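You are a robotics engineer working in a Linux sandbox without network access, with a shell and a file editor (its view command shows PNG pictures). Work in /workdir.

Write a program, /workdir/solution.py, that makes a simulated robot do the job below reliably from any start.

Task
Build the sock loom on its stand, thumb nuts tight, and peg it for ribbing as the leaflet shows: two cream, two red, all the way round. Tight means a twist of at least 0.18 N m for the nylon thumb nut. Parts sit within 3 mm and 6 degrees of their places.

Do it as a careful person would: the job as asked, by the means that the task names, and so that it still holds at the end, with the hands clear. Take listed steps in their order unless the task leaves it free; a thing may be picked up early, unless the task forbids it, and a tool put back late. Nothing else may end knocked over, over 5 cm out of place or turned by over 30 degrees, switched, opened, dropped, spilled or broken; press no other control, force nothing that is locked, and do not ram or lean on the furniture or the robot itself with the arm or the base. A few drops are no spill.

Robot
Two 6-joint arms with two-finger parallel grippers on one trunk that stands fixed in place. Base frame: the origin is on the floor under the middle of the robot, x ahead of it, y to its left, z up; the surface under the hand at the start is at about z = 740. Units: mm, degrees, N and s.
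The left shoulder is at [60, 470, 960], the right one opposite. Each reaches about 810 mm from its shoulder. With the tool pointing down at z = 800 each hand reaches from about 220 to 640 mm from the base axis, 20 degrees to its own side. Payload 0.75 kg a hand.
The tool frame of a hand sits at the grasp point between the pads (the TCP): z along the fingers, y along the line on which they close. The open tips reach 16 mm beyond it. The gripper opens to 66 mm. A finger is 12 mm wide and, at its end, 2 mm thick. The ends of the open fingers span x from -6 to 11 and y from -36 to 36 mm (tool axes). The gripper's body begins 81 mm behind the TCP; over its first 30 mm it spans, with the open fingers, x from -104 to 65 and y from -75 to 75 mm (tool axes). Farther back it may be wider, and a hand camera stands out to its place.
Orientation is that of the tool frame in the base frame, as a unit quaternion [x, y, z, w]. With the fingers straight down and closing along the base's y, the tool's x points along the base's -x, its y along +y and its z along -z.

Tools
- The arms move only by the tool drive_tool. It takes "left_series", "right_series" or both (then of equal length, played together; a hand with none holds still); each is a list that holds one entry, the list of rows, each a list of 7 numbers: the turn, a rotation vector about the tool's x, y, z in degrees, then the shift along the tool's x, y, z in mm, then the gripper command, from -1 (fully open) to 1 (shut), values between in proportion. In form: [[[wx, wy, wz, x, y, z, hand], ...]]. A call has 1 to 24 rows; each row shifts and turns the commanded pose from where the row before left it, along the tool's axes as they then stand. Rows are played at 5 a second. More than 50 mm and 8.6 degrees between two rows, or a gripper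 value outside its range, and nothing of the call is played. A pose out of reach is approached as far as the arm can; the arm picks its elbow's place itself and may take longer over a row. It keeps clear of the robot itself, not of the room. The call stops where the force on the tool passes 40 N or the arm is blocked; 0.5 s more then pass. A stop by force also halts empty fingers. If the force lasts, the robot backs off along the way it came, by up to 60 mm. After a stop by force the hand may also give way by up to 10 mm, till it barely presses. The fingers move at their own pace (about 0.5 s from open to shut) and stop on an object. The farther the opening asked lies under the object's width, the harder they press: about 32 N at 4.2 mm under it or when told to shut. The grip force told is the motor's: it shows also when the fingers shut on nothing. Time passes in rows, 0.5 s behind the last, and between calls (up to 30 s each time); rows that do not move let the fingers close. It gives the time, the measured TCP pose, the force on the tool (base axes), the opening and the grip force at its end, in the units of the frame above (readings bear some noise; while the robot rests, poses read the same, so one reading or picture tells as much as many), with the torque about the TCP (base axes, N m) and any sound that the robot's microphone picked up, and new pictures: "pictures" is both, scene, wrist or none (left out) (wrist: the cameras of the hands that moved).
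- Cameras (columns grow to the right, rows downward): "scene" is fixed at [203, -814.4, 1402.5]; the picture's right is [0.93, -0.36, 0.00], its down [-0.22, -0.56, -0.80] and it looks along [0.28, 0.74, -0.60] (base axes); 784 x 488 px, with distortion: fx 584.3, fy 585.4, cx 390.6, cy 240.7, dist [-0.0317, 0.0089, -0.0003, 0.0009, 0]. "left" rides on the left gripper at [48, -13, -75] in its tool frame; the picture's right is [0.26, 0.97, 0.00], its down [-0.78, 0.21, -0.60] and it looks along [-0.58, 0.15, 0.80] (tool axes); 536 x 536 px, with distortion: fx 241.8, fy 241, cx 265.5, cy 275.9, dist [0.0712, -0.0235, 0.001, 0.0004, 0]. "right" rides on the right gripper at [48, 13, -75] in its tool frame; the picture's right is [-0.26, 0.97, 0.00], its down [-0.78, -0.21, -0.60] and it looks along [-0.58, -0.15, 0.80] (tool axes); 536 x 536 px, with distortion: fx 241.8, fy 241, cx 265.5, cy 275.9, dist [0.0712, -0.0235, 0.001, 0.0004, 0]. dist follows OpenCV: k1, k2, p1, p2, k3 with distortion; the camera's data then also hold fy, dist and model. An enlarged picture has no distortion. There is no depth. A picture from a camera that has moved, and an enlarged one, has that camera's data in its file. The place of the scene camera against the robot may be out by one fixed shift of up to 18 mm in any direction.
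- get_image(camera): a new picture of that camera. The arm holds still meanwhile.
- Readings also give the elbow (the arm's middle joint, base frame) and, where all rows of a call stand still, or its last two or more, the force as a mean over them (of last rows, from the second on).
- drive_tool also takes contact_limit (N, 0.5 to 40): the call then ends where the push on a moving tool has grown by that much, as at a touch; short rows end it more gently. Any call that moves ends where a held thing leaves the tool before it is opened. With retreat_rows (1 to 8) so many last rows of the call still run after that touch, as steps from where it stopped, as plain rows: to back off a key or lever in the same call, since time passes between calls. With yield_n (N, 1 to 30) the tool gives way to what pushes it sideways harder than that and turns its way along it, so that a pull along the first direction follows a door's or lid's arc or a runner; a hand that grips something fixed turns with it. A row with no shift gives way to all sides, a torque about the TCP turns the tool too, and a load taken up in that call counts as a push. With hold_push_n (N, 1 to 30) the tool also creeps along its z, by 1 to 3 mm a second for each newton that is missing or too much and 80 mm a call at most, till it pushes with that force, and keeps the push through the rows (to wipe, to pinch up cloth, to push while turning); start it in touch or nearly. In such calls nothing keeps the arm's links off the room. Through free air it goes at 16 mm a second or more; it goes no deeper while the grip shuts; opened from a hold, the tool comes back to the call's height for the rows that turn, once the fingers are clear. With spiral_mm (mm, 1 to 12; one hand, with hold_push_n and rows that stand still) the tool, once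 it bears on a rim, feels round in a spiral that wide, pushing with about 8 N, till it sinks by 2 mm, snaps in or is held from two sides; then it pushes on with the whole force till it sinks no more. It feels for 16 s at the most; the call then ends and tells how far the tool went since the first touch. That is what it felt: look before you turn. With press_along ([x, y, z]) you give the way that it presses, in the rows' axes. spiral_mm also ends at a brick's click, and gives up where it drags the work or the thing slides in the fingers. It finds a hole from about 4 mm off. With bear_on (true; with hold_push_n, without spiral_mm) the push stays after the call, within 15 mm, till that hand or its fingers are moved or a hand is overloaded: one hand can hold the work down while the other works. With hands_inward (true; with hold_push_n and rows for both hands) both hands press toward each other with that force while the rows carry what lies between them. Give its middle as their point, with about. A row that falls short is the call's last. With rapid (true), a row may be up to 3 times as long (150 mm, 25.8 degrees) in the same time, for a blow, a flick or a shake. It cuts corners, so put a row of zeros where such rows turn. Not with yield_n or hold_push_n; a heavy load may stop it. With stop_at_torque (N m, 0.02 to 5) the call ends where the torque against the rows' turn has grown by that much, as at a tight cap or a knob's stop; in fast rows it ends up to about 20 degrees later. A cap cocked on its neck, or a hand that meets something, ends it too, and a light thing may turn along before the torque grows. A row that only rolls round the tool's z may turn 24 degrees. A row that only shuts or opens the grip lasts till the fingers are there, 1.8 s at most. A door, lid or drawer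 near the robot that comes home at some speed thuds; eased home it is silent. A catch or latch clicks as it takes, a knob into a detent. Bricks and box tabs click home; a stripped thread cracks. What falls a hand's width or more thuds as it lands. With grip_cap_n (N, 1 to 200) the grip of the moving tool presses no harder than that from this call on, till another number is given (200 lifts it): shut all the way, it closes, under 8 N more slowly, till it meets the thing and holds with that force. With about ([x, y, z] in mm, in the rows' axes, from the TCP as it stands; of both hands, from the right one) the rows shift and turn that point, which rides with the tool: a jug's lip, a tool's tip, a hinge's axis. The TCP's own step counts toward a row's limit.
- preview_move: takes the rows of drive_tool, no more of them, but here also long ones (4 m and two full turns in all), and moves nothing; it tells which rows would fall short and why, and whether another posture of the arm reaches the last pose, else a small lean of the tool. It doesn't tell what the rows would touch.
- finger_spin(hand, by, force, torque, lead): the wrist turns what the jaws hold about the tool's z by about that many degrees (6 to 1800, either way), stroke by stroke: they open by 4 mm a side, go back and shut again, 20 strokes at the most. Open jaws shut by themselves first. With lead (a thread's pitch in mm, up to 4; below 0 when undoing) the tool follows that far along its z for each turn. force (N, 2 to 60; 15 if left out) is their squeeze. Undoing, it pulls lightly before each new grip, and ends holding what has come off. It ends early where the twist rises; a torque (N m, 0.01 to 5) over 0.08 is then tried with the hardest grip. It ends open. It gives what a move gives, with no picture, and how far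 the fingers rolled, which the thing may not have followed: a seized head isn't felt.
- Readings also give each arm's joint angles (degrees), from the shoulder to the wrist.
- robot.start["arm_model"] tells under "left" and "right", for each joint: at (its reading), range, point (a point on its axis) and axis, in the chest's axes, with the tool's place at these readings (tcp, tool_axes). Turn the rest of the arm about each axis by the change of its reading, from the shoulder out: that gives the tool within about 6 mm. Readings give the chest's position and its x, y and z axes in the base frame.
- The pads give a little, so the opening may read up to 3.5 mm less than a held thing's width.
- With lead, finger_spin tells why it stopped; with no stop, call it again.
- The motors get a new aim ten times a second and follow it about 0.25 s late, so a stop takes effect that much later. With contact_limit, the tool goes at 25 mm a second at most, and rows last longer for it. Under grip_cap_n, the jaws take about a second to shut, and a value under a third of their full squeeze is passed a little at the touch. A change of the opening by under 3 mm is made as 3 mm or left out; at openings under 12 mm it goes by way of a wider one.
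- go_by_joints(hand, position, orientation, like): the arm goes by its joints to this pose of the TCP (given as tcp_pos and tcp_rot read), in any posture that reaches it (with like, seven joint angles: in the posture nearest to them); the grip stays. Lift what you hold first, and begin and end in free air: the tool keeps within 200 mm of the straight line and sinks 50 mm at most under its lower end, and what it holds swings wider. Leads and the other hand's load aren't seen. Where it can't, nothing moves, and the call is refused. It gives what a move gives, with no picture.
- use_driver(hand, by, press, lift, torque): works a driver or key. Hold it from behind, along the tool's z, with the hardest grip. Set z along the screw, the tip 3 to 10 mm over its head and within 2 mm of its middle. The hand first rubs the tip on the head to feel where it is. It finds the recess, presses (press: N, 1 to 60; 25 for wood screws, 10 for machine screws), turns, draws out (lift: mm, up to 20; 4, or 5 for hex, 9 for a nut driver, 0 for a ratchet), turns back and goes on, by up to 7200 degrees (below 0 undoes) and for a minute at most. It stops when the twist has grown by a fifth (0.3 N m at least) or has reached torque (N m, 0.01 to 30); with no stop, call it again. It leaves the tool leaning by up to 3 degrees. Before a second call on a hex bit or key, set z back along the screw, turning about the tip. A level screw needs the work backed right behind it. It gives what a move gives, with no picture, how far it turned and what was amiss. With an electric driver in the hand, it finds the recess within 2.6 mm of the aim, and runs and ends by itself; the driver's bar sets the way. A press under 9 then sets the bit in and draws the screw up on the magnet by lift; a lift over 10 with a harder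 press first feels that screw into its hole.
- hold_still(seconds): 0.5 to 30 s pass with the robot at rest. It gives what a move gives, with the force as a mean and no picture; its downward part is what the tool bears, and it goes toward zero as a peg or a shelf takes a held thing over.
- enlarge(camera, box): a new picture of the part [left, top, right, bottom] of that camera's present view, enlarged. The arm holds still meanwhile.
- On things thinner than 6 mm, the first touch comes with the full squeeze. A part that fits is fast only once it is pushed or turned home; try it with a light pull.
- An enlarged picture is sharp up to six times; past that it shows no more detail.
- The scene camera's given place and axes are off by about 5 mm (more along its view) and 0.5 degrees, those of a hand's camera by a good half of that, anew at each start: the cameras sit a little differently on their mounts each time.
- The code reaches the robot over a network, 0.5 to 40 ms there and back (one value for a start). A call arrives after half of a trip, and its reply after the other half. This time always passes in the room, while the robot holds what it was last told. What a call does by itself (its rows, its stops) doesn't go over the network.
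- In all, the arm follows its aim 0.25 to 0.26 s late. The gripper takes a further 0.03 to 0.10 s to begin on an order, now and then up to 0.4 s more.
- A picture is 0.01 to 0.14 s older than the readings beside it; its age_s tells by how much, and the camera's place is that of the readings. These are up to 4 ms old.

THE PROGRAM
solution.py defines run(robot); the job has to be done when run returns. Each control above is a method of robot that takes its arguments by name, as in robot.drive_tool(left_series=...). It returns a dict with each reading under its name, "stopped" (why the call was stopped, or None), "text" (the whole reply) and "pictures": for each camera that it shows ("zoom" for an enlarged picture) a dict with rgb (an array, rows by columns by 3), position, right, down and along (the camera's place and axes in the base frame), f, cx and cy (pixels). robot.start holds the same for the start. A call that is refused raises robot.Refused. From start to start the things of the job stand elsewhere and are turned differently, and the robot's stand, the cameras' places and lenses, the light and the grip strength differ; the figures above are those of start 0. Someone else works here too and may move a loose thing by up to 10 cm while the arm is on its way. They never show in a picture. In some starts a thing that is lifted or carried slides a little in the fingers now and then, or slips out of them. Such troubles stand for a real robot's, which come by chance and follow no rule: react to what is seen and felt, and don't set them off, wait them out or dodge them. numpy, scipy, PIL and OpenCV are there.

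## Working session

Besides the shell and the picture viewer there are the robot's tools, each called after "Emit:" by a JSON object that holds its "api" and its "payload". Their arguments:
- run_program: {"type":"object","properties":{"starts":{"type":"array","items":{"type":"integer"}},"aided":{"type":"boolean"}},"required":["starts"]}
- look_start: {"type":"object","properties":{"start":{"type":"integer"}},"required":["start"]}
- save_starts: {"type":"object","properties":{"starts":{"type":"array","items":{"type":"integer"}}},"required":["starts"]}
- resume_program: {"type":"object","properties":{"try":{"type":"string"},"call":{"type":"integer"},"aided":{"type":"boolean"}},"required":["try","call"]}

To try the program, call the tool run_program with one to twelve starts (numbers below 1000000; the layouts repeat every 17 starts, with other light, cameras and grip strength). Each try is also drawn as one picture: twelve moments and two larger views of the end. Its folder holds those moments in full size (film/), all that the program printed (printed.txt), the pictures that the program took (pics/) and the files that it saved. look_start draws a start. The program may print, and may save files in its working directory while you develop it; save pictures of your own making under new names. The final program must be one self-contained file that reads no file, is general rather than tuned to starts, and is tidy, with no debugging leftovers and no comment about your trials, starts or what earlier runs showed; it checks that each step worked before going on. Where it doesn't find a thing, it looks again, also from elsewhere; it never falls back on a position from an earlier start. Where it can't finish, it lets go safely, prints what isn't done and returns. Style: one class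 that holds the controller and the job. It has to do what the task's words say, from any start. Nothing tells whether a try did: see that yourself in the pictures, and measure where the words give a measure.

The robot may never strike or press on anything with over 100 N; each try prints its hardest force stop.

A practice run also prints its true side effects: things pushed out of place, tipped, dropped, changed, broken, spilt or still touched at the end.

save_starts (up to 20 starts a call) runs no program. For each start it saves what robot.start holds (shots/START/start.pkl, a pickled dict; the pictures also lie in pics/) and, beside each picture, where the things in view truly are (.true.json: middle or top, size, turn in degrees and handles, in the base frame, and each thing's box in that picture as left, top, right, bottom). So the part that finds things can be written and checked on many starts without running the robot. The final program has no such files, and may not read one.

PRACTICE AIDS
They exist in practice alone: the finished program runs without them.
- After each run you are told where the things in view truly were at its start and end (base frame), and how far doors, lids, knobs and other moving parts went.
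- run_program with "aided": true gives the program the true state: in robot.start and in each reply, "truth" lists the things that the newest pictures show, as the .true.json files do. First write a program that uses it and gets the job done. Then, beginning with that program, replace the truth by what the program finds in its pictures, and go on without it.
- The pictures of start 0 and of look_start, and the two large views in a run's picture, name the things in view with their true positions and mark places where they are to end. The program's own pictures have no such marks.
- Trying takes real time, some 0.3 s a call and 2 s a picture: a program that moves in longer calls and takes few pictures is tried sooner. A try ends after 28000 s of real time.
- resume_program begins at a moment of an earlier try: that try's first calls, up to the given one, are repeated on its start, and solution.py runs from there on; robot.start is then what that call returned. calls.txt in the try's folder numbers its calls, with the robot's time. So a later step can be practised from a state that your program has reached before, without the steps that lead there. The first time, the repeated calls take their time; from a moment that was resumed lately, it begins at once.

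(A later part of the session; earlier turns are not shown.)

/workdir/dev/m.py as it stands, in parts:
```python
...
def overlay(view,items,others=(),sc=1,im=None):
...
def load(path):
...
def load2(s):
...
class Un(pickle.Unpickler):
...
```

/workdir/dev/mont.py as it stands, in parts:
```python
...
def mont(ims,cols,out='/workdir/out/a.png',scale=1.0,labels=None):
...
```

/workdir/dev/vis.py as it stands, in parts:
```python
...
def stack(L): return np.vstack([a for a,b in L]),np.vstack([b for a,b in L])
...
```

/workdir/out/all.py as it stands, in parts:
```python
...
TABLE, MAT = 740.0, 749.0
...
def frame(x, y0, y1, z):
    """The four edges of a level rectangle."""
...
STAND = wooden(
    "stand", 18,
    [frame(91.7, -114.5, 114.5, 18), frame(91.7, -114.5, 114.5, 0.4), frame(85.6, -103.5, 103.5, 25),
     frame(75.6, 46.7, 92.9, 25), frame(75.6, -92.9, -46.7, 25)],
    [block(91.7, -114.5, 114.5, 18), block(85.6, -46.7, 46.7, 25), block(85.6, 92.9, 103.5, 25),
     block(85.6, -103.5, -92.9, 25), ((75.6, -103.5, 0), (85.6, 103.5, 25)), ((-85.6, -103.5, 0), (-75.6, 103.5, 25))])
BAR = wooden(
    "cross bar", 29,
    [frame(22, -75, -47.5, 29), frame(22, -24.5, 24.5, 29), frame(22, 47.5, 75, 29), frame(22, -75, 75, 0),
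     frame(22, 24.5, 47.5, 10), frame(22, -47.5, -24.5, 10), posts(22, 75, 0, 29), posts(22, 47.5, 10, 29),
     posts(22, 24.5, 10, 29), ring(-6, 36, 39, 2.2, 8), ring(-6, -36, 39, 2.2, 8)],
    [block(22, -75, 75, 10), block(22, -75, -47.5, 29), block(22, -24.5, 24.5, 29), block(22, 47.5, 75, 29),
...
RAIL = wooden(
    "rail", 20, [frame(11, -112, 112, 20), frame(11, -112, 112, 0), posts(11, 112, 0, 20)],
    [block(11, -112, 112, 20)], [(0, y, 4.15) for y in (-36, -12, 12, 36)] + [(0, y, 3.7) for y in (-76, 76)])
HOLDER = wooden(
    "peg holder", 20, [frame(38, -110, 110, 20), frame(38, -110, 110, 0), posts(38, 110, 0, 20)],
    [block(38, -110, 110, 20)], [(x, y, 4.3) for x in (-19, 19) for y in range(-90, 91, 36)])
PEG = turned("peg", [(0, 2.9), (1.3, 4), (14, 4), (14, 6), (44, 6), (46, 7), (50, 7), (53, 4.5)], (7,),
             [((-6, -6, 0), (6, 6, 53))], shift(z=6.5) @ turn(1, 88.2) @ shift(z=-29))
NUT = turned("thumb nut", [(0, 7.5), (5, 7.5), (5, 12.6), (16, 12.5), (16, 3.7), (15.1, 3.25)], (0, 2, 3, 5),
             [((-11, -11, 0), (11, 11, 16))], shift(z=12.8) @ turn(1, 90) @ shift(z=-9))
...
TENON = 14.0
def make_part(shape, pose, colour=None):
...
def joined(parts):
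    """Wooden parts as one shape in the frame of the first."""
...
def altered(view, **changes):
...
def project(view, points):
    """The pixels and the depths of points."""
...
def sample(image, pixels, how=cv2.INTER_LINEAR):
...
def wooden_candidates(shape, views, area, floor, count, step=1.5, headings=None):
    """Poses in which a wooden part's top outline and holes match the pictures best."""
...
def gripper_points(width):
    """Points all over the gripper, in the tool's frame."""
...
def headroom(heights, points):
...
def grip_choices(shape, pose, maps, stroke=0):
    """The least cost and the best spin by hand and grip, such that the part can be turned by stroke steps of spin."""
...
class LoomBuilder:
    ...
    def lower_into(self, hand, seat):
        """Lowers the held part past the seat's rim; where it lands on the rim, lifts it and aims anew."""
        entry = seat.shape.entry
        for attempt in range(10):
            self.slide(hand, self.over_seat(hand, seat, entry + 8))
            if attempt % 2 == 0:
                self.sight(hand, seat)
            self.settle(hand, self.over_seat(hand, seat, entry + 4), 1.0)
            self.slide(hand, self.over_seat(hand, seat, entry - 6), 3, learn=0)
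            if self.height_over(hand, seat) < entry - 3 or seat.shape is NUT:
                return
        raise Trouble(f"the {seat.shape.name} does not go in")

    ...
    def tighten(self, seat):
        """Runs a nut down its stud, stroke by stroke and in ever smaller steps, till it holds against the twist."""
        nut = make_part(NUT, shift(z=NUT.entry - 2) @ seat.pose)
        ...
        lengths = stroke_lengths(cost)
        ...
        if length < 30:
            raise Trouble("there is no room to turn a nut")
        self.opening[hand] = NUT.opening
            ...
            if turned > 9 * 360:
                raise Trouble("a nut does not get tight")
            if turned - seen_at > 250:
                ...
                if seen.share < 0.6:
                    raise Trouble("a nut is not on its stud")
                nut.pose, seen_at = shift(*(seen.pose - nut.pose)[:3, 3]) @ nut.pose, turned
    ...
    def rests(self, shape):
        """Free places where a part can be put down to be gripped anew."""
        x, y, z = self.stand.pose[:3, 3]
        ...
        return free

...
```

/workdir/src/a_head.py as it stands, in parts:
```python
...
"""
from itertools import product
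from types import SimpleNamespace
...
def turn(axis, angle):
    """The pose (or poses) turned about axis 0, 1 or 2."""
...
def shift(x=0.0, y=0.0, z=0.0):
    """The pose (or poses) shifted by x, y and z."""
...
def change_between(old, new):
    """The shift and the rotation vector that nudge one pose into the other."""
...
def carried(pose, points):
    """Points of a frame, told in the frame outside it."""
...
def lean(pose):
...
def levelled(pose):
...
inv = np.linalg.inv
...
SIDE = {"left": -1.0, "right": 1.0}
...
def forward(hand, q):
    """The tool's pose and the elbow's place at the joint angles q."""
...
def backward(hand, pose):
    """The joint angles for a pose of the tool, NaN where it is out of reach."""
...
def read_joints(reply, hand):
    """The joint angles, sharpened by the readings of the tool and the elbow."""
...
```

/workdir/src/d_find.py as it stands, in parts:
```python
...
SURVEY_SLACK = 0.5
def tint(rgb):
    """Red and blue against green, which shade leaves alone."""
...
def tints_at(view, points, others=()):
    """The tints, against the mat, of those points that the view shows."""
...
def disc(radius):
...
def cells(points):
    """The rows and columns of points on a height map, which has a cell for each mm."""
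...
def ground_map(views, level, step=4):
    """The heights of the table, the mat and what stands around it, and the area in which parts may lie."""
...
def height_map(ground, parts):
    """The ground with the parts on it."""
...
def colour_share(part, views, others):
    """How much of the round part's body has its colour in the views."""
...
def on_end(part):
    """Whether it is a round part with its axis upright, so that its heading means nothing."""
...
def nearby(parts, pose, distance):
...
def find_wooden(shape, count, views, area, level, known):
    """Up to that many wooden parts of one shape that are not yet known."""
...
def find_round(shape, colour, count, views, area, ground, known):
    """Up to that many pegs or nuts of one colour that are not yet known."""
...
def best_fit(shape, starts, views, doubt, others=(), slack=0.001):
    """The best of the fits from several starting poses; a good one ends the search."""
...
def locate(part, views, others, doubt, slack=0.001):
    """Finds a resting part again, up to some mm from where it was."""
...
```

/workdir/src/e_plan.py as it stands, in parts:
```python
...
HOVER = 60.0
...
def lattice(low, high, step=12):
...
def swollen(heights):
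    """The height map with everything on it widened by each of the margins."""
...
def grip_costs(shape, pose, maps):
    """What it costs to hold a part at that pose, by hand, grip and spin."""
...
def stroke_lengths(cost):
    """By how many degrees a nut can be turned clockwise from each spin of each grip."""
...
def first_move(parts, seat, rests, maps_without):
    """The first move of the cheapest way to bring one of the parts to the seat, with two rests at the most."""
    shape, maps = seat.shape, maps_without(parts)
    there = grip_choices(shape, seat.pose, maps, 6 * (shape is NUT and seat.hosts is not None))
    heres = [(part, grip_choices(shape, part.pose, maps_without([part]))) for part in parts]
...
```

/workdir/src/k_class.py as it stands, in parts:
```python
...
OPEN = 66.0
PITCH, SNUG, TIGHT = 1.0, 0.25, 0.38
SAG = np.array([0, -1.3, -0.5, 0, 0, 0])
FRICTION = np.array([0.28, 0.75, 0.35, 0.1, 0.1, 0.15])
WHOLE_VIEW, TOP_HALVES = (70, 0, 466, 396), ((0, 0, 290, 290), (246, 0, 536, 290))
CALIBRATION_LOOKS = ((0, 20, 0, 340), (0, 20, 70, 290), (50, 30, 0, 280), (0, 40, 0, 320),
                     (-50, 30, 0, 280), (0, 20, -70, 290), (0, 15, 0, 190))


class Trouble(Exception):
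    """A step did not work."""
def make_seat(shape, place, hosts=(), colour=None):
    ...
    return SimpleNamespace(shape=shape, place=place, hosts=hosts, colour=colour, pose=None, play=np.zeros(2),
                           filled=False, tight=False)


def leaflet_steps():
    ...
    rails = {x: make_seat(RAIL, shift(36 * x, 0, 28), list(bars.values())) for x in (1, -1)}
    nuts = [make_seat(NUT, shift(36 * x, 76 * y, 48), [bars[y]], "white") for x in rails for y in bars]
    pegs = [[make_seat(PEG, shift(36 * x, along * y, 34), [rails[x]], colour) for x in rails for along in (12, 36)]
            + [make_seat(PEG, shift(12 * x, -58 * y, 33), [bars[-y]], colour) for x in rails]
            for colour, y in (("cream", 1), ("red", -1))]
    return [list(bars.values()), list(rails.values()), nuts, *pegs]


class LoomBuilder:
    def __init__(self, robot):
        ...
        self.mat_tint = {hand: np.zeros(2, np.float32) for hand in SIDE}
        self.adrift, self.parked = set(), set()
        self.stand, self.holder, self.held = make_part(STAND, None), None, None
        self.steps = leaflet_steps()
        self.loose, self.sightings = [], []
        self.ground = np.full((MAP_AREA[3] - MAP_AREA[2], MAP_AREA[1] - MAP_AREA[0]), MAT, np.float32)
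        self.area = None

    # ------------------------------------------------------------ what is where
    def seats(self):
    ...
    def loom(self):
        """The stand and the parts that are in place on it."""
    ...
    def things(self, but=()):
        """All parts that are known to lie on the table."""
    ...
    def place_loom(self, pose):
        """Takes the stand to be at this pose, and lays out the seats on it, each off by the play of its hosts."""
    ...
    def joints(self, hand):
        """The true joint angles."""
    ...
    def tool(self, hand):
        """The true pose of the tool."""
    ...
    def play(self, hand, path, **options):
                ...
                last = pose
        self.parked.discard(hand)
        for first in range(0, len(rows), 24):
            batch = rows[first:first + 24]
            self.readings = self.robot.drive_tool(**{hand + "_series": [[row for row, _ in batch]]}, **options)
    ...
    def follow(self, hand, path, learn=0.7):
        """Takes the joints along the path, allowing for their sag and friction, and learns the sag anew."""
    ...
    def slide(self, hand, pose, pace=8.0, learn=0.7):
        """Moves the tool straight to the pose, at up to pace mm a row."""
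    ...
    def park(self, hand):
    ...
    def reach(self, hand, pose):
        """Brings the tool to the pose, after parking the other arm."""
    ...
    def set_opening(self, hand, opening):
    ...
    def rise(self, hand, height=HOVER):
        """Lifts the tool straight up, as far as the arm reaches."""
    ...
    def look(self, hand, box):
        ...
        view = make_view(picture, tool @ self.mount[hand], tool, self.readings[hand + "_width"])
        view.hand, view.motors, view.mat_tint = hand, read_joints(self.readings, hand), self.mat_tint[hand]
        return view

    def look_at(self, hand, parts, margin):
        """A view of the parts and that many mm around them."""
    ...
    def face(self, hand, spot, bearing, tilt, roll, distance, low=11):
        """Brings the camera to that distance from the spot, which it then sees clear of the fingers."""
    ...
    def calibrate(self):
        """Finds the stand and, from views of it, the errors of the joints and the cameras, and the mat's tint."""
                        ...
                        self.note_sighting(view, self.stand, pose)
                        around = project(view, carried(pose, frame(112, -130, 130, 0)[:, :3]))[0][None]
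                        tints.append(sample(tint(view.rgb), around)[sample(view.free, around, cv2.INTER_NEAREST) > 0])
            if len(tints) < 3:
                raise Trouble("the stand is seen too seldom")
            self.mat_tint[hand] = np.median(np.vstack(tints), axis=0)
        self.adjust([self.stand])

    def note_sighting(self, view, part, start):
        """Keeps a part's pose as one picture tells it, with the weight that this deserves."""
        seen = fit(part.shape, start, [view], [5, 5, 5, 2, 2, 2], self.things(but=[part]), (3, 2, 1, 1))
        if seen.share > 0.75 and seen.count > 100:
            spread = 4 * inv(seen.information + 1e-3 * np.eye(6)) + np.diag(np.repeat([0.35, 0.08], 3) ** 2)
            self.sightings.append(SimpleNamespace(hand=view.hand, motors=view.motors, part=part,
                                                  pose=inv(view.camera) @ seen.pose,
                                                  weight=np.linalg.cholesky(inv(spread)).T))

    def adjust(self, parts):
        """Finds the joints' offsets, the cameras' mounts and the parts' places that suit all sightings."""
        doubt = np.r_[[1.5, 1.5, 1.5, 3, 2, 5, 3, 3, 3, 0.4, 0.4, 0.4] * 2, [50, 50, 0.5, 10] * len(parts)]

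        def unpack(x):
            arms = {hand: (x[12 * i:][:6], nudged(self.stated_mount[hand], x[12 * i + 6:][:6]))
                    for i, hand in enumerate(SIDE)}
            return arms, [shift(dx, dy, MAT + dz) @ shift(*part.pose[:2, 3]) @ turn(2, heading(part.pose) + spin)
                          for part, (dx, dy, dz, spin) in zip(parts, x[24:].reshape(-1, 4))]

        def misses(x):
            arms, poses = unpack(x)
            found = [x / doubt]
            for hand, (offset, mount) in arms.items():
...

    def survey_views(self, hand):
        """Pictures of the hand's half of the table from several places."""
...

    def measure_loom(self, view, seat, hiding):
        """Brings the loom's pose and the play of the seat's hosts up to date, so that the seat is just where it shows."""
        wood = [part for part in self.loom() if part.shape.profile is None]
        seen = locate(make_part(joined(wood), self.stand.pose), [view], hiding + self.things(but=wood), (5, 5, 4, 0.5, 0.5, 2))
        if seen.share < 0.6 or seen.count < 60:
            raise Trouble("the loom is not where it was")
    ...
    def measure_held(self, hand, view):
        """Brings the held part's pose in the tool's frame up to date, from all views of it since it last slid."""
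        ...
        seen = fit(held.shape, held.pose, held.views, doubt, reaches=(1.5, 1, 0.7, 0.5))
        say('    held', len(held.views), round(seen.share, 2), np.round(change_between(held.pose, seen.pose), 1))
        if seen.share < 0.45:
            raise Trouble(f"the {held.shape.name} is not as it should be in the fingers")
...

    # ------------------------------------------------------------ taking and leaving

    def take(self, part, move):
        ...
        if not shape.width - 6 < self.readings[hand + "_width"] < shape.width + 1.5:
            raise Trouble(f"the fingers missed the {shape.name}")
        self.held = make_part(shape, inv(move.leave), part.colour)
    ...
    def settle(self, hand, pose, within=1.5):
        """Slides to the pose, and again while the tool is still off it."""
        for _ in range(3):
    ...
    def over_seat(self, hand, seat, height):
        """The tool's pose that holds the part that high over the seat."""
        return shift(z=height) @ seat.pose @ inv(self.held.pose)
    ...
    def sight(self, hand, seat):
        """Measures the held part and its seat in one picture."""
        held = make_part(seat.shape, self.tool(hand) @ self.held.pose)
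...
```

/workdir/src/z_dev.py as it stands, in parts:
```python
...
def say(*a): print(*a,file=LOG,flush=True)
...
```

```bash
cd /workdir; python3 - <<'E'
s=open('src/k_class.py').read()
s=s.replace('''PITCH, SNUG, TIGHT = 1.0, 0.25, 0.38
''','''PITCH = 1.0
RUNNING_TWIST, SNUG_TWIST, TIGHT_TWIST = 0.11, 0.14, 0.28
MOST_MOVES, MOST_TROUBLES = 70, 14
''')
s=s.replace('''(-50, 30, 0, 280), (0, 20, -70, 290), (0, 15, 0, 190))
''','''(-50, 30, 0, 280), (0, 20, -70, 290), (0, 15, 0, 190))
SURVEY_LOOKS = ((-130, 400, 0), (-20, 400, 5), (80, 400, 15), (170, 400, 25),
                (170, 130, 25), (80, 130, 15), (-20, 130, 5), (-130, 130, 0))
''')
s=s.replace('[bars[y]], "white")','[bars[y]], "pale")').replace('(("cream", 1), ("red", -1))','(("pale", 1), ("red", -1))')
s=s.replace('''        self.adrift, self.parked = set(), set()
        self.stand, self.holder, self.held = make_part(STAND, None), None, None
''','''        self.wood_warmth = 0.33
        self.adrift, self.parked, self.busy = set(SIDE), set(), "left"
        self.stand, self.holder, self.held = make_part(STAND, None), None, None
''')
s=s.replace("        self.area = None\n","        self.area, self.surveys = None, 0\n")
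s=s.replace("        self.parked.discard(hand)\n","        self.parked.discard(hand)\n        self.busy = hand\n")
s=s.replace('''        view.hand, view.motors, view.mat_tint = hand, read_joints(self.readings, hand), self.mat_tint[hand]
        return view
''','''        return altered(view, hand=hand, motors=read_joints(self.readings, hand),
                       mat_tint=self.mat_tint[hand], wood_warmth=self.wood_warmth)
''')
s=s.replace('''                        around = project(view, carried(pose, frame(112, -130, 130, 0)[:, :3]))[0][None]
                        tints.append(sample(tint(view.rgb), around)[sample(view.free, around, cv2.INTER_NEAREST) > 0])
''','''                        tints.append(view.mat_tint + tints_at(view, carried(pose, frame(112, -130, 130, 0)[:, :3])))
''')
s=s.replace('''        self.adjust([self.stand])

''','''        self.adjust([self.stand])

    def learn_table(self):
        """Maps the table, sharpens the calibration on the wooden parts, and takes stock."""
        views, level = self.survey_views(), self.stand.pose[2, 3]
        ground, area = ground_map(views, level)
        wood = [self.stand]
        for shape, count in ((RAIL, 2), (BAR, 2), (HOLDER, 1)):
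            wood += find_wooden(shape, count, views, area, level, wood)
        warmth = [tints_at(view, carried(part.pose, [(8, y, part.shape.level) for y in (-68, -56, -20, 0, 20, 56, 68)])) @ [1, -1]
                  for view in views for part in wood if part.shape in (RAIL, BAR)]
        self.wood_warmth = np.median(np.concatenate([[self.wood_warmth], *warmth]))
        self.loose = wood[1:]
        for view, part in product(views, wood):
            self.note_sighting(view, part, part.pose)
        self.adjust(wood)
        self.sightings = []
        for view in views:
            view.camera = forward(view.hand, view.motors + self.offset[view.hand])[0] @ self.mount[view.hand]
            view.wood_warmth = self.wood_warmth
        self.ground, self.area = ground_map(views, self.stand.pose[2, 3])
        self.take_stock(views)

''')
a=s.index('    def survey_views'); b=s.index('    def measure_loom')
s=s[:a]+'''    def survey_views(self):
        """Pictures of the whole table, taken from other places each time."""
        x, y, _ = self.stand.pose[:3, 3]
        further, wider = ((0, 0), (30, 70), (-40, -50))[self.surveys % 3]
        self.surveys += 1
        views = []
        for (hand, side), (ahead, aside, tilt) in product(SIDE.items(), SURVEY_LOOKS):
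            if self.face(hand, (x + ahead + further, y - side * (aside + wider), MAT), 0, tilt, -15 * side, 330, low=2):
                views += [self.look(hand, box) for box in TOP_HALVES]
        return views

    def loom_wood(self):
        """The wooden parts of the loom, and the same joined into one."""
        wood = [part for part in self.loom() if part.shape.profile is None]
        return wood, make_part(joined(wood), self.stand.pose)

    def find_loom(self, views):
        """Finds the loom again, even if it has been moved."""
        whole, doubt = self.loom_wood()[1], (5, 5, 2, 0.3, 0.3, 3)
        seen = locate(whole, views, [], doubt, SURVEY_SLACK)
        if seen.share < 0.6:
            starts = wooden_candidates(STAND, views, self.area, whole.pose[2, 3], 4, 3, np.arange(-60, 61, 3.0))
            seen = best_fit(whole.shape, [pose for pose, _ in starts], views, doubt, slack=SURVEY_SLACK)
        if seen.share < 0.55:
            raise Trouble("the loom is not to be seen")
        self.place_loom(levelled(seen.pose))

    def inspect(self, seat, views, slack):
        """Fits a part into the seat; tells too whether it sits there, or, for a nut, on the stud."""
        shape, others = seat.shape, nearby(self.things(but=[seat]), seat.pose, 250)
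        starts = [shift(z=height) @ seat.pose for height in ((0, 3.5, 7) if shape is NUT else (0, 5))]
        seen = best_fit(shape, starts, views, (0.6, 0.6, 4, 2, 2, 0.01) if on_end(seat) else (2, 2, 3, 2, 2, 2), others, slack)
        off = change_between(seat.pose, seen.pose)
        highest = NUT.entry if shape is NUT and not seat.tight else 3
        return seen, bool(seen.share > (0.5 if on_end(seat) else 0.7) and np.linalg.norm(off[:2]) < 3
                          and abs(off[2]) < highest and np.linalg.norm(off[3:]) < 6)

    def take_stock(self, views):
        """Finds where the loom is, which of its seats are filled, and where the loose parts are."""
        self.holder, self.loose = None, []
        self.find_loom(views)
        for step in self.steps:
            for seat in step:
                seen, sits = self.inspect(seat, views, SURVEY_SLACK)
                seat.filled = sits and (seat.filled or seen.share > 0.7)
                seat.tight &= seat.filled
            if not any(seat.filled for seat in step):
                break
        level = self.ground[cells(self.stand.pose[:3, 3])]
        self.holder = next(iter(find_wooden(HOLDER, 1, views, self.area, level, self.things())), None)
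        for shape, colour in ((RAIL, None), (BAR, None), (PEG, "red"), (PEG, "pale"), (NUT, "pale")):
            count = sum(seat.shape is shape and seat.colour == colour and not seat.filled for seat in self.seats())
            if colour:
                self.loose += find_round(shape, colour, count, views, self.area, self.ground, self.things())
            else:
                self.loose += find_wooden(shape, count, views, self.area, level, self.things())

'''+s[b:]
s=s.replace('''        wood = [part for part in self.loom() if part.shape.profile is None]
        seen = locate(make_part(joined(wood), self.stand.pose), [view], hiding + self.things(but=wood), (5, 5, 4, 0.5, 0.5, 2))
        if seen.share < 0.6 or seen.count < 60:''','''        wood, whole = self.loom_wood()
        seen = locate(whole, [view], hiding + self.things(but=wood), (5, 5, 4, 0.5, 0.5, 2))
        if seen.share < 0.55 or seen.count < 60:''')
s=s.replace("        say('    held', len(held.views), round(seen.share, 2), np.round(change_between(held.pose, seen.pose), 1))\n","")
s=s[:s.index("    # ------------------------------------------------------------ taking and leaving")]
open('src/k_class.py','w').write(s)
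E
cat > src/l_job.py <<'E'
    def sight(self, hand, seat):
        """Measures the held part and its seat in one picture."""
        view = self.look_at(hand, [self.carried_part(hand), seat], 30)
        self.measure_held(hand, view)
        hiding = [self.carried_part(hand)]
        if seat.in_loom:
            self.measure_loom(view, seat, hiding)
        elif seat.hosts:
            seen = locate(self.holder, [view], hiding + self.things(but=[self.holder]), (4, 4, 3, 0.5, 0.5, 2))
            if seen.share < 0.6:
                raise Trouble("the peg holder is not where it was")
            self.holder.pose, seat.pose = seen.pose, levelled(seen.pose @ seat.place)

    # ------------------------------------------------------------ taking and leaving

    def carried_part(self, hand):
        return make_part(self.held.shape, self.tool(hand) @ self.held.pose)

    def over_seat(self, seat, height):
        """The tool's pose that holds the part that high over the seat."""
        return shift(z=height) @ seat.pose @ inv(self.held.pose)

    def off_seat(self, hand, seat):
        """How far beside the seat the held part is, and how high over it."""
        x, y, z = (self.carried_part(hand).pose - seat.pose)[:3, 3]
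        return np.hypot(x, y), z

    def settle(self, hand, pose, within=1.5):
        """Slides to the pose, and again while the tool is still off it."""
        for _ in range(3):
            self.slide(hand, pose, 6)
            if np.linalg.norm(self.tool(hand)[:3, 3] - pose[:3, 3]) < within:
                break

    def approach(self, move):
        """Finds the part again from close by; tells whether it is still where the move was planned for."""
        hand, part, planned = move.hand, move.part, move.part.pose
        self.reach(hand, shift(z=HOVER) @ planned @ move.take)
        self.set_opening(hand, OPEN)
        for _ in range(2):
            view, others = self.look_at(hand, [part], 20), self.things(but=[part])
            seen = locate(part, [view], others, (4, 4, 2.5, 0.7, 0.7, 5))
            red = part.shape is PEG and colour_share(make_part(PEG, seen.pose, "red"), [view], others) > 0.5
            if seen.share > 0.6 and red == (part.colour == "red"):
                part.pose = seen.pose
                return np.linalg.norm((seen.pose - planned)[:3, 3]) < 6
            self.slide(hand, self.tool(hand) @ shift(15, 0, -10))
        raise Trouble(f"the {part.shape.name} is not where it was")

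    def take(self, move):
        """Grips the part and lifts it."""
        hand, shape, goal = move.hand, move.part.shape, move.part.pose @ move.take
        self.opening[hand] = shape.opening
        self.slide(hand, shift(z=40) @ goal)
        self.slide(hand, shift(z=22) @ goal)
        self.settle(hand, goal)
        self.set_opening(hand, 0)
        if not shape.width - 6 < self.readings[hand + "_width"] < shape.width + 1.5:
            raise Trouble(f"the fingers missed the {shape.name}")
        self.loose = [part for part in self.loose if part is not move.part]
        self.held = SimpleNamespace(shape=shape, pose=inv(move.leave), views=[], origin=goal)
        self.rise(hand)

    def lower_into(self, hand, seat):
        """Lowers the held part past the seat's rim; where it lands on the rim, lifts it and aims anew."""
        entry = seat.shape.entry
        for attempt in range(12):
            self.slide(hand, self.over_seat(seat, entry + 8))
            if attempt % 2 == 0:
                self.sight(hand, seat)
            self.settle(hand, self.over_seat(seat, entry + 4), 1.0)
            self.slide(hand, self.over_seat(seat, entry - 6), 3, learn=0)
            if seat.shape is NUT:
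                self.swing(hand, shift(z=entry - 5.5) @ seat.pose, inv(self.held.pose), 0, 60)
                self.sight(hand, seat)
            beside, height = self.off_seat(hand, seat)
            if (beside < 1.5 and height < entry) if seat.shape is NUT else height < entry - 3:
                return
        raise Trouble(f"the {seat.shape.name} does not go in")

    def push_home(self, hand, seat):
        for beyond in (4, 9, 16):
            self.slide(hand, self.over_seat(seat, -beyond), 5, learn=0)
            if self.off_seat(hand, seat)[1] < 1.2:
                break

    def let_go(self, hand):
        """Takes the push off what is held, opens the fingers a little and lifts them clear."""
        self.held = None
        self.follow(hand, [self.joints(hand)], learn=0)
        if self.opening[hand] == 0:
            self.set_opening(hand, min(self.readings[hand + "_width"] + 11, OPEN))
        self.rise(hand)

    def confirm(self, hand, seat):
        """Checks that the part sits in its seat; one that sits askew counts as loose again."""
        self.set_opening(hand, OPEN)
        view = self.look_at(hand, [seat], 30)
        self.measure_loom(view, seat, [seat])
        seen, seat.filled = self.inspect(seat, [view], 0.001)
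        if seat.filled and not on_end(seat):
            seat.play = np.clip((inv(self.stand.pose) @ seen.pose - seat.place)[:2, 3], -2, 2)
            self.place_loom(self.stand.pose)
        elif not seat.filled and seen.share > 0.75 and seat.shape is not NUT:
            self.loose.append(make_part(seat.shape, seen.pose, seat.colour))
        elif not seat.filled:
            raise Trouble(f"the {seat.shape.name} is not in its seat")

    def put(self, hand, seat):
        """Brings the held part to a seat of the loom or to a rest, and leaves it there."""
        self.reach(hand, self.over_seat(seat, HOVER))
        self.sight(hand, seat)
        if seat.in_loom or seat.hosts:
            self.lower_into(hand, seat)
        else:
            self.slide(hand, self.over_seat(seat, 10))
            self.slide(hand, self.over_seat(seat, -2), 4, learn=0)
        if seat.shape is not NUT and (seat.in_loom or seat.hosts):
            self.push_home(hand, seat)
        self.let_go(hand)

    # ------------------------------------------------------------ the nuts

    def swing(self, hand, pose, hold, start, end, learn=0.0):
        """Turns the tool clockwise about a nut at that pose, from one angle to the other; gives the twist then felt."""
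        angles = np.linspace(start, end, 2 + int(abs(end - start) / 7.5))[1:]
        self.follow(hand, backward(hand, pose @ turn(2, -angles) @ hold), learn)
        return self.readings[hand + "_torque"][2]

    def tighten(self, seat):
        """Runs a nut down its stud, stroke by stroke and in ever smaller steps, till it holds against the twist."""
        cost = grip_costs(NUT, seat.pose, self.maps_without([seat]))
        lengths = stroke_lengths(cost)
        best = np.unravel_index((lengths - 6 * np.minimum(cost, 99)).argmax(), cost.shape)
        hand, hold, length = list(SIDE)[best[0]], NUT.spins[best[2]] @ NUT.grips[best[1]], lengths[best]
        if length < 30:
            raise Trouble("there is no room to turn a nut")
        self.opening[hand] = NUT.opening
        self.reach(hand, shift(z=HOVER) @ seat.pose @ hold)
        nut = make_part(NUT, shift(z=4) @ seat.pose)
        self.slide(hand, shift(z=24) @ nut.pose @ hold)
        turned, seen_at, twists = 0, -360, [RUNNING_TWIST] * 5
        while not seat.tight:
            if turned > 9 * 360:
                raise Trouble("a nut does not get tight")
            if turned - seen_at > 250:
                seen = locate(nut, [self.look_at(hand, [nut], 10)], self.things(but=[seat]), (3, 3, 3, 0.3, 0.3, 0))
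                if seen.share < 0.6:
                    raise Trouble("a nut is not on its stud")
                nut.pose, seen_at = shift(*(seen.pose - nut.pose)[:3, 3]) @ nut.pose, turned
            self.settle(hand, nut.pose @ hold)
            self.set_opening(hand, 0)
            if abs(self.readings[hand + "_width"] - NUT.width + 1) > 3.5:
                raise Trouble("the fingers missed a nut")
            angle = 0
            while angle < length and not seat.tight:
                step = min(6 if max(twists[-2:]) - np.median(twists) > SNUG_TWIST else 22, length - angle)
                nut.pose = shift(z=-PITCH * step / 360) @ nut.pose
                twists.append(self.swing(hand, nut.pose, hold, angle, angle + step))
                angle, turned = angle + step, turned + step
                before, now = twists[-2:] - np.median(twists)
                seat.tight = bool(now > TIGHT_TWIST and before > SNUG_TWIST and nut.pose[2, 3] - seat.pose[2, 3] < 3)
            self.set_opening(hand, NUT.opening)
            if not seat.tight:
                self.swing(hand, nut.pose, hold, angle, 0, learn=0.5)
        self.rise(hand)
        self.confirm(hand, seat)

    # ------------------------------------------------------------ the job

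    def maps_without(self, parts):
        return swollen(height_map(self.ground, self.things(but=parts)))

    def rests(self, shape):
        """Free places where a part can be put down to be gripped anew."""
        x, y, z = self.stand.pose[:3, 3]
        spots = [(x - 128, aside) for aside in range(-160, 161, 40)]
        spots += [(x + ahead, y + aside) for ahead in (-60, 20) for aside in (-200, 200)]
        ways = [turn(2, angle) @ getattr(shape, "lying", np.eye(4)) for angle in range(0, 360, 45)]
        poses = [shift(*spot, z) @ way for spot in spots for way in ways + [np.eye(4)] * (shape is NUT)]
        heights = height_map(self.ground, self.things())
        uneven = cv2.morphologyEx(heights, cv2.MORPH_GRADIENT, disc(9)) + abs(heights - z) > 4
        free = [SimpleNamespace(shape=shape, pose=pose, in_loom=False, hosts=[], cost=4 * (lean(pose) > 45))
                for pose in poses if not uneven[cells(carried(pose, lattice(*shape.boxes[0])))].any()]
        if shape is PEG and self.holder:
            holes = [shift(x, y, HOLDER.level - TENON) for x, y, _ in HOLDER.holes]
            free += [SimpleNamespace(shape=PEG, place=place, pose=levelled(self.holder.pose @ place), in_loom=False,
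                                     hosts=[self.holder], cost=2)
                     for place in holes if not nearby(self.loose, self.holder.pose @ place, 18)]
        return free

    def choose(self, seats):
        """The first move toward filling one of the seats, the farthest first."""
        shape, colour = seats[0].shape, seats[0].colour
        parts = [part for part in self.loose if part.shape is shape and part.colour == colour]
        if not parts:
            raise Trouble(f"no {shape.name} is to be seen")
        for seat in sorted(seats, key=lambda seat: -seat.place[0, 3]):
            move = first_move(parts, seat, self.rests(shape), self.maps_without)
            if np.isfinite(move.cost):
                return move
        raise Trouble(f"no {shape.name} can be brought to its seat")

    def work(self):
        """Does the next piece of the job, in the leaflet's order; tells whether there was one."""
        for step in self.steps:
            slack = [seat for seat in step if seat.shape is NUT and seat.filled and not seat.tight]
            empty = [seat for seat in step if not seat.filled]
            if slack:
                self.tighten(slack[0])
            elif empty:
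                move = self.choose(empty)
                if self.approach(move):
                    self.take(move)
                    self.put(move.hand, move.seat)
                    if move.seat.in_loom:
                        self.confirm(move.hand, move.seat)
                    else:
                        self.loose.append(make_part(move.part.shape, move.seat.pose, move.part.colour))
            if slack or empty:
                return True
        return False

    def back_off(self):
        """Puts back what is still held, and lifts the hand clear."""
        hand = self.busy
        if self.held and self.held.origin is not None and self.readings[hand + "_width"] > 3:
            origin, self.held.origin = self.held.origin, None
            self.rise(hand)
            self.reach(hand, shift(z=HOVER) @ origin)
            self.slide(hand, origin, 6, learn=0)
        self.let_go(hand)

    def undone(self):
        """What the job still lacks, in words."""
        lacks = [f"a {'red ' * (seat.colour == 'red')}{seat.shape.name} is not {'tight' if seat.filled else 'in place'}"
                 for seat in self.seats() if not seat.filled or (seat.shape is NUT and not seat.tight)]
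        return [f"{lack} ({lacks.count(lack)}x)" for lack in dict.fromkeys(lacks)]

    def build(self):
        """Works till a last look over the table finds nothing left to do; after trouble it takes stock anew."""
        moves, troubles, troubled = 0, 0, False
        while moves < MOST_MOVES and troubles < MOST_TROUBLES:
            try:
                if troubled:
                    self.back_off()
                if self.area is None:
                    self.calibrate()
                    self.learn_table()
                else:
                    self.take_stock(self.survey_views())
                if not self.undone():
                    break
                troubled = False
                while moves < MOST_MOVES and self.work():
                    moves += 1
            except (Trouble, self.robot.Refused) as trouble:
                print("Trouble:", trouble)
                troubles, troubled = troubles + 1, True
        self.withdraw(troubled)
        print("Not done: " + "; ".join(self.undone()) if self.undone() else "The loom is built and pegged.")

    def withdraw(self, troubled):
        """Lets go and takes both hands out of the way, as far as that can be done."""
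        for action in [self.back_off] * troubled + [lambda: self.park(self.busy), *(partial(self.park, hand) for hand in SIDE)]:
            try:
                action()
            except (Trouble, self.robot.Refused) as trouble:
                print("Trouble:", trouble)
E
cat > src/y_run.py <<'E'


def run(robot):
    LoomBuilder(robot).build()
E
python3 - <<'E'
s=open('/workdir/src/a_head.py').read()
s=s.replace("from itertools","from functools import partial\nfrom itertools")
open('/workdir/src/a_head.py','w').write(s)
s=open('/workdir/src/k_class.py').read()
s=s.replace("                           filled=False, tight=False)","                           in_loom=True, filled=False, tight=False)")
open('/workdir/src/k_class.py','w').write(s)
s=open('/workdir/src/e_plan.py').read()
s=s.replace("6 * (shape is NUT and seat.hosts is not None)","6 * (shape is NUT)")
open('/workdir/src/e_plan.py','w').write(s)
E
cat > dev/d4.py <<'E'
exec(open('/workdir/dev/m.py').read())
for s in map(int,sys.argv[1:]):
    b=LoomBuilder(SimpleNamespace(start=pickle.load(open(f'/workdir/shots/{s}/start.pkl','rb'))))
    b.ground,b.area,known=Un(io.BytesIO(zlib.decompress(open(f'/workdir/out/known{s}.pkl','rb').read()))).load()
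    b.place_loom(known[0].pose); b.holder,b.loose=known[1],known[2:]; o=f'{s}:'; t=time.time()
    for step in b.steps:
        o+=' |'; n=0
        while any(not x.filled for x in step) and n<14:
            n+=1
            try: m=b.choose([x for x in step if not x.filled])
            except Trouble as e:
                o+=f' !!{e} {[(p.pose[:3,3].round(),round(lean(p.pose))) for p in b.loose if p.shape is step[0].shape and p.colour==step[0].colour]}'
                for x in step: x.filled=True
                break
            o+=f" {m.hand[0]}{m.cost:.0f}/{180-lean(m.part.pose@m.take):.0f}"+('' if m.seat.in_loom else '>H' if m.seat.hosts else '>L' if lean(m.seat.pose)>45 else '>M')
            b.loose=[p for p in b.loose if p is not m.part]
            if m.seat.in_loom: m.seat.filled=True
            else: b.loose.append(make_part(m.part.shape,m.seat.pose,m.part.colour))
        if step[0].shape is NUT:
            for seat in step:
                cost = grip_costs(NUT, seat.pose, b.maps_without([seat])); lengths = stroke_lengths(cost)
                best = np.unravel_index((lengths - 6 * np.minimum(cost, 99)).argmax(), cost.shape); o+=f' T{"lr"[best[0]]}{best[1]}:{lengths[best]}'
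    print(o,round(time.time()-t))
E
export OMP_NUM_THREADS=1 OPENBLAS_NUM_THREADS=1; ( (python3 dev/c8.py 0 1 2 3 4 5; python3 dev/d4.py 0 1 2 3 4 5) > out/s1.txt 2>&1 &  (python3 dev/c8.py 7 8 9 10 11 16; python3 dev/d4.py 7 8 9 10 11 16) > out/s2.txt 2>&1; wait); cat out/s1.txt out/s2.txt | cut -c1-420
```

```text
0 6 | 6 0z1 1z1 0z2 0z2 0z2 0z2 | 6 0z2 0z2 0z2 1z3 0z2 0z2 | 4 ?0 ?0 ?1 ?1 27
1 6 | 6 1z-1 1z-0 1z-0 0z1 0z0 0z0 | 5 1z-1 0z0 0z1 0z1 0z1 | 4 ?0 ?1 ?1 ?1 30
2 6 | 6 0z1 0z1 0z1 1z1 0z2 0z2 | 6 0z2 0z2 1z2 1z2 0z1 1z2 | 4 ?0 ?1 ?1 ?1 25
3 6 | 6 0z-0 0z1 1z1 0z1 0z1 1z1 | 6 0z1 1z1 1z1 1z1 0z1 1z1 | 4 ?0 ?2 ?1 ?1 24
4 6 | 6 1z0 0z2 1z0 0z1 1z0 0z1 | 6 1z1 0z-0 0z-0 0z1 0z1 L0z0 | 4 ?0 ?1 ?1 ?1 25
5 6 | 6 1z1 1z1 0z1 1z0 0z1 1z1 | 6 0z1 0z1 0z1 0z1 0z1 L0z0 | 4 ?0 ?1 ?1 ?0 22
0: | l10/15 l24/0>M r10/0 | r25/1>M r12/30 !!no rail can be brought to its seat [(array([ 631., -296.,  750.]), 1)] | l10/15 l17/0>M r9/15 l9/1 l17/15>M r8/0 Tl2:110 Tr1:150 Tl0:280 Tr0:280 | r11/30 r17/30 r9/15 r9/0 r9/15 r11/15 | r11/31 r10/15 r12/30 r12/30 r9/15 r9/0 14
1: | l9/0 l10/15 | r18/1>M l9/0 r19/1>M l9/0 | l8/1 l13/29 l8/0 l9/15 Tl0:280 Tr2:110 Tl0:280 Tr0:280 | l10/30 r21/0>H l11/30 r9/15 r9/15 r12/30 !!no peg is to be seen [] | r11/30 r12/30 r17/45 r21/45 r10/15 r11/15 14
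2: | l10/0 l23/30>M r10/15 | r22/1>M l13/30 r13/15 | l9/16 l19/0>M r11/30 l8/1 l12/31 Tl2:140 Tr2:100 Tl0:280 Tr0:280 | r15/45 r39/45>L l18/43 r9/15 r9/15 r11/30 r14/30 | r12/30 r12/30 r15/45 r21/45 r10/15 r11/15 14
3: | l9/0 l17/45 | r13/30 r11/1 | l8/0 l16/44 l8/1 l11/17 Tl0:280 Tr0:280 Tl0:280 Tr0:280 | r10/30 r15/30 r9/15 r9/0 r9/15 r12/15 | r11/14 r9/15 r12/30 r12/30 r9/15 r9/0 8
4: | l9/0 l10/15 | r20/0>M l9/0 r20/15>M l9/0 | l8/0 l11/30 l8/1 l9/15 Tl0:280 Tr2:120 Tl0:280 Tr0:280 | r14/45 r21/0>H l11/30 r9/15 r9/15 r11/30 r33/2>L l18/43 | r11/30 r14/30 r17/45 r21/45 r10/15 r11/15 13
5: | l9/0 l17/45 | r13/30 r10/15 | l8/0 l16/44 l8/0 l11/15 Tl0:280 Tr1:170 Tl0:280 Tr0:280 | r12/30 l15/45 r9/15 r9/0 r9/15 r46/30>L l18/43 | r11/15 r9/15 r12/30 r12/30 r9/15 r9/0 10
7 6 | 6 0z1 0z1 0z1 1z1 1z2 1z2 | 6 1z1 1z1 0z1 1z1 0z1 0z0 | 4 ?0 ?1 ?1 ?1 24
8 6 | 6 0z1 0z0 0z1 0z2 0z1 0z1 | 6 0z1 0z1 0z1 L1z-3 L0z1 0z2 | 4 ?0 ?1 ?1 ?1 31
9 6 | 6 1z-4 1z-0 0z0 0z1 0z0 0z-0 | 6 0z0 0z-0 0z0 1z1 0z1 0z1 | 4 ?0 ?1 ?1 ?0 28
10 6 | 6 0z1 1z2 1z2 1z2 1z2 1z2 | 6 0z1 1z2 5z-8 1z1 1z1 1z2 | 4 ?1 ?1 L?89 ?1 31
11 6 | 6 1z-2 1z1 0z2 1z1 1z1 L0z0 | 6 0z2 0z2 0z2 0z2 L1z1 0z2 | 4 ?1 ?0 ?0 ?1 29
16 6 | 6 1z0 0z1 1z-0 0z0 0z1 L0z-1 | 6 0z1 0z-0 0z1 0z1 0z1 0z1 | 4 ?0 ?1 ?1 ?0 24
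7: | l9/0 l10/15 | r19/45 r17/30 | l8/1 l10/15 l8/0 l9/15 Tl0:280 Tr2:120 Tl0:280 Tr0:280 | r15/45 r21/0>H l11/30 r9/15 r9/15 r11/30 r15/30 | r11/30 r12/30 r17/45 r21/45 r10/15 r11/15 13
8: | l9/0 l9/1 | r18/1>M l9/0 !!no rail can be brought to its seat [(array([ 573., -151.,  749.]), 1)] | l8/0 l9/15 l8/1 l8/1 Tl0:280 Tl1:160 Tl0:280 Tl0:280 | l9/15 r20/0>H l10/15 r10/30 r11/30 r30/1>L r15/43 !!no peg can be brought to its seat [(array([ 386., -329.,  742.]), 88)] | r16/45 r18/44 l15/45 r20/0>H l10/15 r11/30 r14/30 15
9: | l9/0 l21/30>M r9/0 | r9/1 r9/1 | l8/0 l16/44 l8/0 l13/29 Tl0:280 Tr0:280 Tl0:280 Tr0:280 | r9/15 r10/15 r8/0 r8/0 r8/0 r8/0 | r8/0 r9/15 r10/15 r9/15 r8/0 r9/1 9
10: | l9/0 l21/30>M r9/0 | r13/30 r10/15 | l8/1 l16/44 l8/1 l35/31>L r19/46 Tl0:280 Tr0:280 Tl0:280 Tr0:280 | r10/30 r14/27 r9/15 r8/0 r9/15 r11/15 | r10/15 r9/15 r12/30 r12/30 r9/15 r9/0 8
11: | l9/0 l20/0>M r10/0 | r10/15 r9/1 | l9/15 l16/1>M r8/0 l8/0 !!no thumb nut can be brought to its seat [(array([624., 369., 741.]), 1)] Tl1:170 Tr0:280 Tl0:280 Tr0:280 | r9/15 r12/15 r8/0 r8/0 r8/0 r32/1>L l18/43 | r9/15 r9/15 r11/15 r10/16 r8/1 r35/2>L r20/43 17
16: | l10/0 l18/0>M r9/0 | r9/1 r23/30>M r9/0 | l9/15 l16/0>M r8/0 l8/1 l16/1>M r8/0 Tr1:150 Tr0:280 Tr0:280 Tr0:280 | r8/0 r8/0 r8/0 r8/0 r8/0 r8/0 | r8/0 r8/0 r9/0 r9/1 r8/1 r35/2>L l21/43 16
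```

```bash
cd /workdir; cat > dev/f6.py <<'E'
exec(open('/workdir/dev/m.py').read())
for s,sh,xy in ((0,RAIL,(631,-296)),(8,RAIL,(573,-151))):
    b=LoomBuilder(SimpleNamespace(start=pickle.load(open(f'/workdir/shots/{s}/start.pkl','rb'))))
    b.ground,b.area,known=Un(io.BytesIO(zlib.decompress(open(f'/workdir/out/known{s}.pkl','rb').read()))).load()
    b.place_loom(known[0].pose); b.holder,b.loose=known[1],[p for p in known[2:] if p.shape is not BAR]
    for x in b.steps[0]: x.filled=True
    p=min(b.loose,key=lambda p:np.linalg.norm(p.pose[:2,3]-xy)); b.loose=[q for q in b.loose if q is p or q.shape is not RAIL]
    print(s,[(inv(p.pose)@q.pose)[:2,3].round() for q in nearby(b.loose,p.pose,130)])
    for name,maps in (('all',b.maps_without([p])),('nopegs',b.maps_without(b.loose))):
        c=grip_choices(sh,p.pose,maps)[0]; print(name,'\n',c[1].reshape(8,5).round(1))
    print(backward('right',p.pose@sh.grips)[:,2].reshape(8,5).round(),backward('right',shift(z=60)@p.pose@sh.grips)[:,2].reshape(8,5).round())
D=load2(11); known=Un(io.BytesIO(zlib.decompress(open(f'out/known11.pkl','rb').read()))).load()[2]
ims=[]
for v in D.V[:16]:
    px=project(v,np.array([624,369,750.]))[0].astype(int)
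    if px.min()>45 and px.max()<490 and v.free[px[1],px[0]]:
        ims.append(overlay(v,[(p.shape,p.pose) for p in known],sc=3)[3*px[1]-135:3*px[1]+135,3*px[0]-135:3*px[0]+135])
mont(ims,4)
E
python3 dev/f6.py
```

```text
0 [array([0., 0.]), array([-106.,    0.]), array([48., 93.]), array([ 49., -70.]), array([-97.,  37.]), array([-102.,  -39.])]
all 
 [[inf inf inf inf inf]
 [inf inf inf inf inf]
 [inf inf inf inf inf]
 [inf inf inf inf inf]
 [inf inf inf inf inf]
 [inf inf inf inf inf]
 [inf inf inf inf inf]
 [inf inf inf inf inf]]
nopegs 
 [[inf inf inf inf inf]
 [inf inf inf inf inf]
 [inf inf inf inf inf]
 [inf inf inf inf inf]
 [inf inf inf inf inf]
 [inf inf inf inf inf]
 [inf inf inf inf inf]
 [inf inf inf inf inf]]
[[42. 39. 35. 30. 23.]
 [42. 39. 35. 30. 23.]
 [48. 47. 45. 43. 40.]
 [28. 19. nan nan nan]
 [51. 50. 49. 48. 47.]
 [nan nan nan nan nan]
 [49. 50. 49. 49. 48.]
 [nan nan nan nan nan]] [[39. 35. 31. 25. nan]
 [39. 35. 31. 25. nan]
 [46. 44. 42. 40. 37.]
 [23. nan nan nan nan]
 [50. 49. 48. 47. 46.]
 [nan nan nan nan nan]
 [51. 51. 51. 50. 49.]
 [nan nan nan nan nan]]
8 [array([0., 0.]), array([-105.,   35.]), array([-100.,  -58.]), array([ 36., -50.]), array([36.,  9.])]
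all 
 [[inf inf inf inf inf]
 [inf inf inf inf inf]
 [inf inf inf inf inf]
 [inf inf inf inf inf]
 [inf inf inf inf inf]
 [inf inf inf inf inf]
 [inf inf inf inf inf]
 [inf inf inf inf inf]]
nopegs 
 [[inf inf inf inf inf]
 [inf inf inf inf inf]
 [2.2 1.7 inf inf inf]
 [inf inf 1.7 2.1 2.5]
 [3.5 3.1 2.6 3.  inf]
 [3.5 3.1 2.7 3.1 3.5]
 [5.4 5.  4.6 5.  5.3]
 [inf 4.8 4.3 4.7 5.1]]
[[41. 35. 25. nan nan]
 [41. 35. 25. nan nan]
 [56. 52. 48. 43. 38.]
 [nan nan nan nan nan]
 [64. 62. 59. 56. 53.]
 [nan nan nan nan nan]
 [68. 67. 65. 62. 60.]
 [nan nan nan nan nan]] [[38. 31. 17. nan nan]
 [38. 31. 17. nan nan]
 [54. 50. 46. 41. 35.]
 [nan nan nan nan nan]
 [64. 61. 58. 55. 52.]
 [nan nan nan nan nan]
 [69. 67. 66. 63. 61.]
 [nan nan nan nan nan]]
```

```bash
cd /workdir; cat > dev/f7.py <<'E'
exec(open('/workdir/dev/m.py').read())
s,sh,xy=0,RAIL,(631,-296)
b=LoomBuilder(SimpleNamespace(start=pickle.load(open(f'/workdir/shots/{s}/start.pkl','rb'))))
b.ground,b.area,known=Un(io.BytesIO(zlib.decompress(open(f'/workdir/out/known{s}.pkl','rb').read()))).load()
p=min(known,key=lambda p:np.linalg.norm(p.pose[:2,3]-xy))
maps=swollen(b.ground); local=gripper_points(sh.opening)
for g in (0,2,10,12):
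  for sp in sh.spins:
    T=p.pose@sp@sh.grips[g]; pts=carried(T,local); h=headroom(maps[0],pts)-np.interp(-local[:, 2], (-10, 80), (0, 5)); k=h.argmin(); print(g,backward('right',T).round(),h[k].round(),local[k],pts[k])
print(b.ground[cells(np.stack(np.meshgrid(np.arange(650,780,10),np.arange(-150,-300,-15)),-1))].round().astype(int))
D=load2(0); print([ (t['name'],t['centre'],t.get('size')) for t in D.T if not any(k in t['name'] for k in('peg','rail','bar'))])
ims=[overlay(v,[(p.shape,p.pose) for p in known]) for v in D.V[16:]]
a=cv2.imread('out/a.png')
mont([ims[k] for k in (4,5,6,7,8,9)]+[cv2.resize(a,(536,536*a.shape[0]//a.shape[1]))],4,scale=.65)
E
python3 dev/f7.py
```

```text
0 [ 14.  63.  42.  -0.  74. -77.] 5.0 [ 9.2 18.2 15.5] [ 613.36 -334.48  754.31]
0 [ 20.  70.  27.  -0.  82. 109.] 5.0 [ -1.2 -18.2  15.5] [ 612.23 -269.49  754.53]
2 [ 17.  66.  35.  -0.  78. -74.] 5.0 [ 9.2 18.2 15.5] [ 612.8  -302.48  754.42]
2 [ 17.  65.  37.  -0.  77. 106.] 5.0 [ -1.2 -18.2  15.5] [ 612.78 -301.48  754.42]
10 [  9.  60.  48.  16.  69. -88.] 4.0 [ 9.2 18.2 15.5] [ 613.35 -332.59  753.06]
10 [24. nan nan nan nan nan] 4.0 [  9.2 -18.2  15.5] [ 612.11 -260.96  753.31]
12 [ 12.  62.  45.  16.  70. -84.] 4.0 [ 9.2 18.2 15.5] [ 612.8  -300.6   753.17]
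12 [22. nan nan nan nan nan] 4.0 [  9.2 -18.2  15.5] [ 612.66 -292.95  753.2 ]
[[749 749 749 749 740 740 773 799 817 843 861 887 905]
 [749 749 749 749 740 764 782 808 826 852 870 896 914]
 [749 749 749 749 740 764 782 808 826 852 870 896 914]
 [749 749 749 749 740 773 790 817 834 861 878 905 922]
 [749 749 749 749 764 790 808 834 852 878 896 922 940]
 [749 749 749 749 764 790 808 834 852 878 896 922 940]
 [749 749 749 749 740 764 782 808 826 852 870 896 914]
 [749 749 749 749 740 740 764 790 808 834 852 878 896]
 [749 749 749 749 740 740 740 740 740 740 740 740 740]
 [749 749 749 749 740 740 740 740 740 740 740 740 740]]
[]
```

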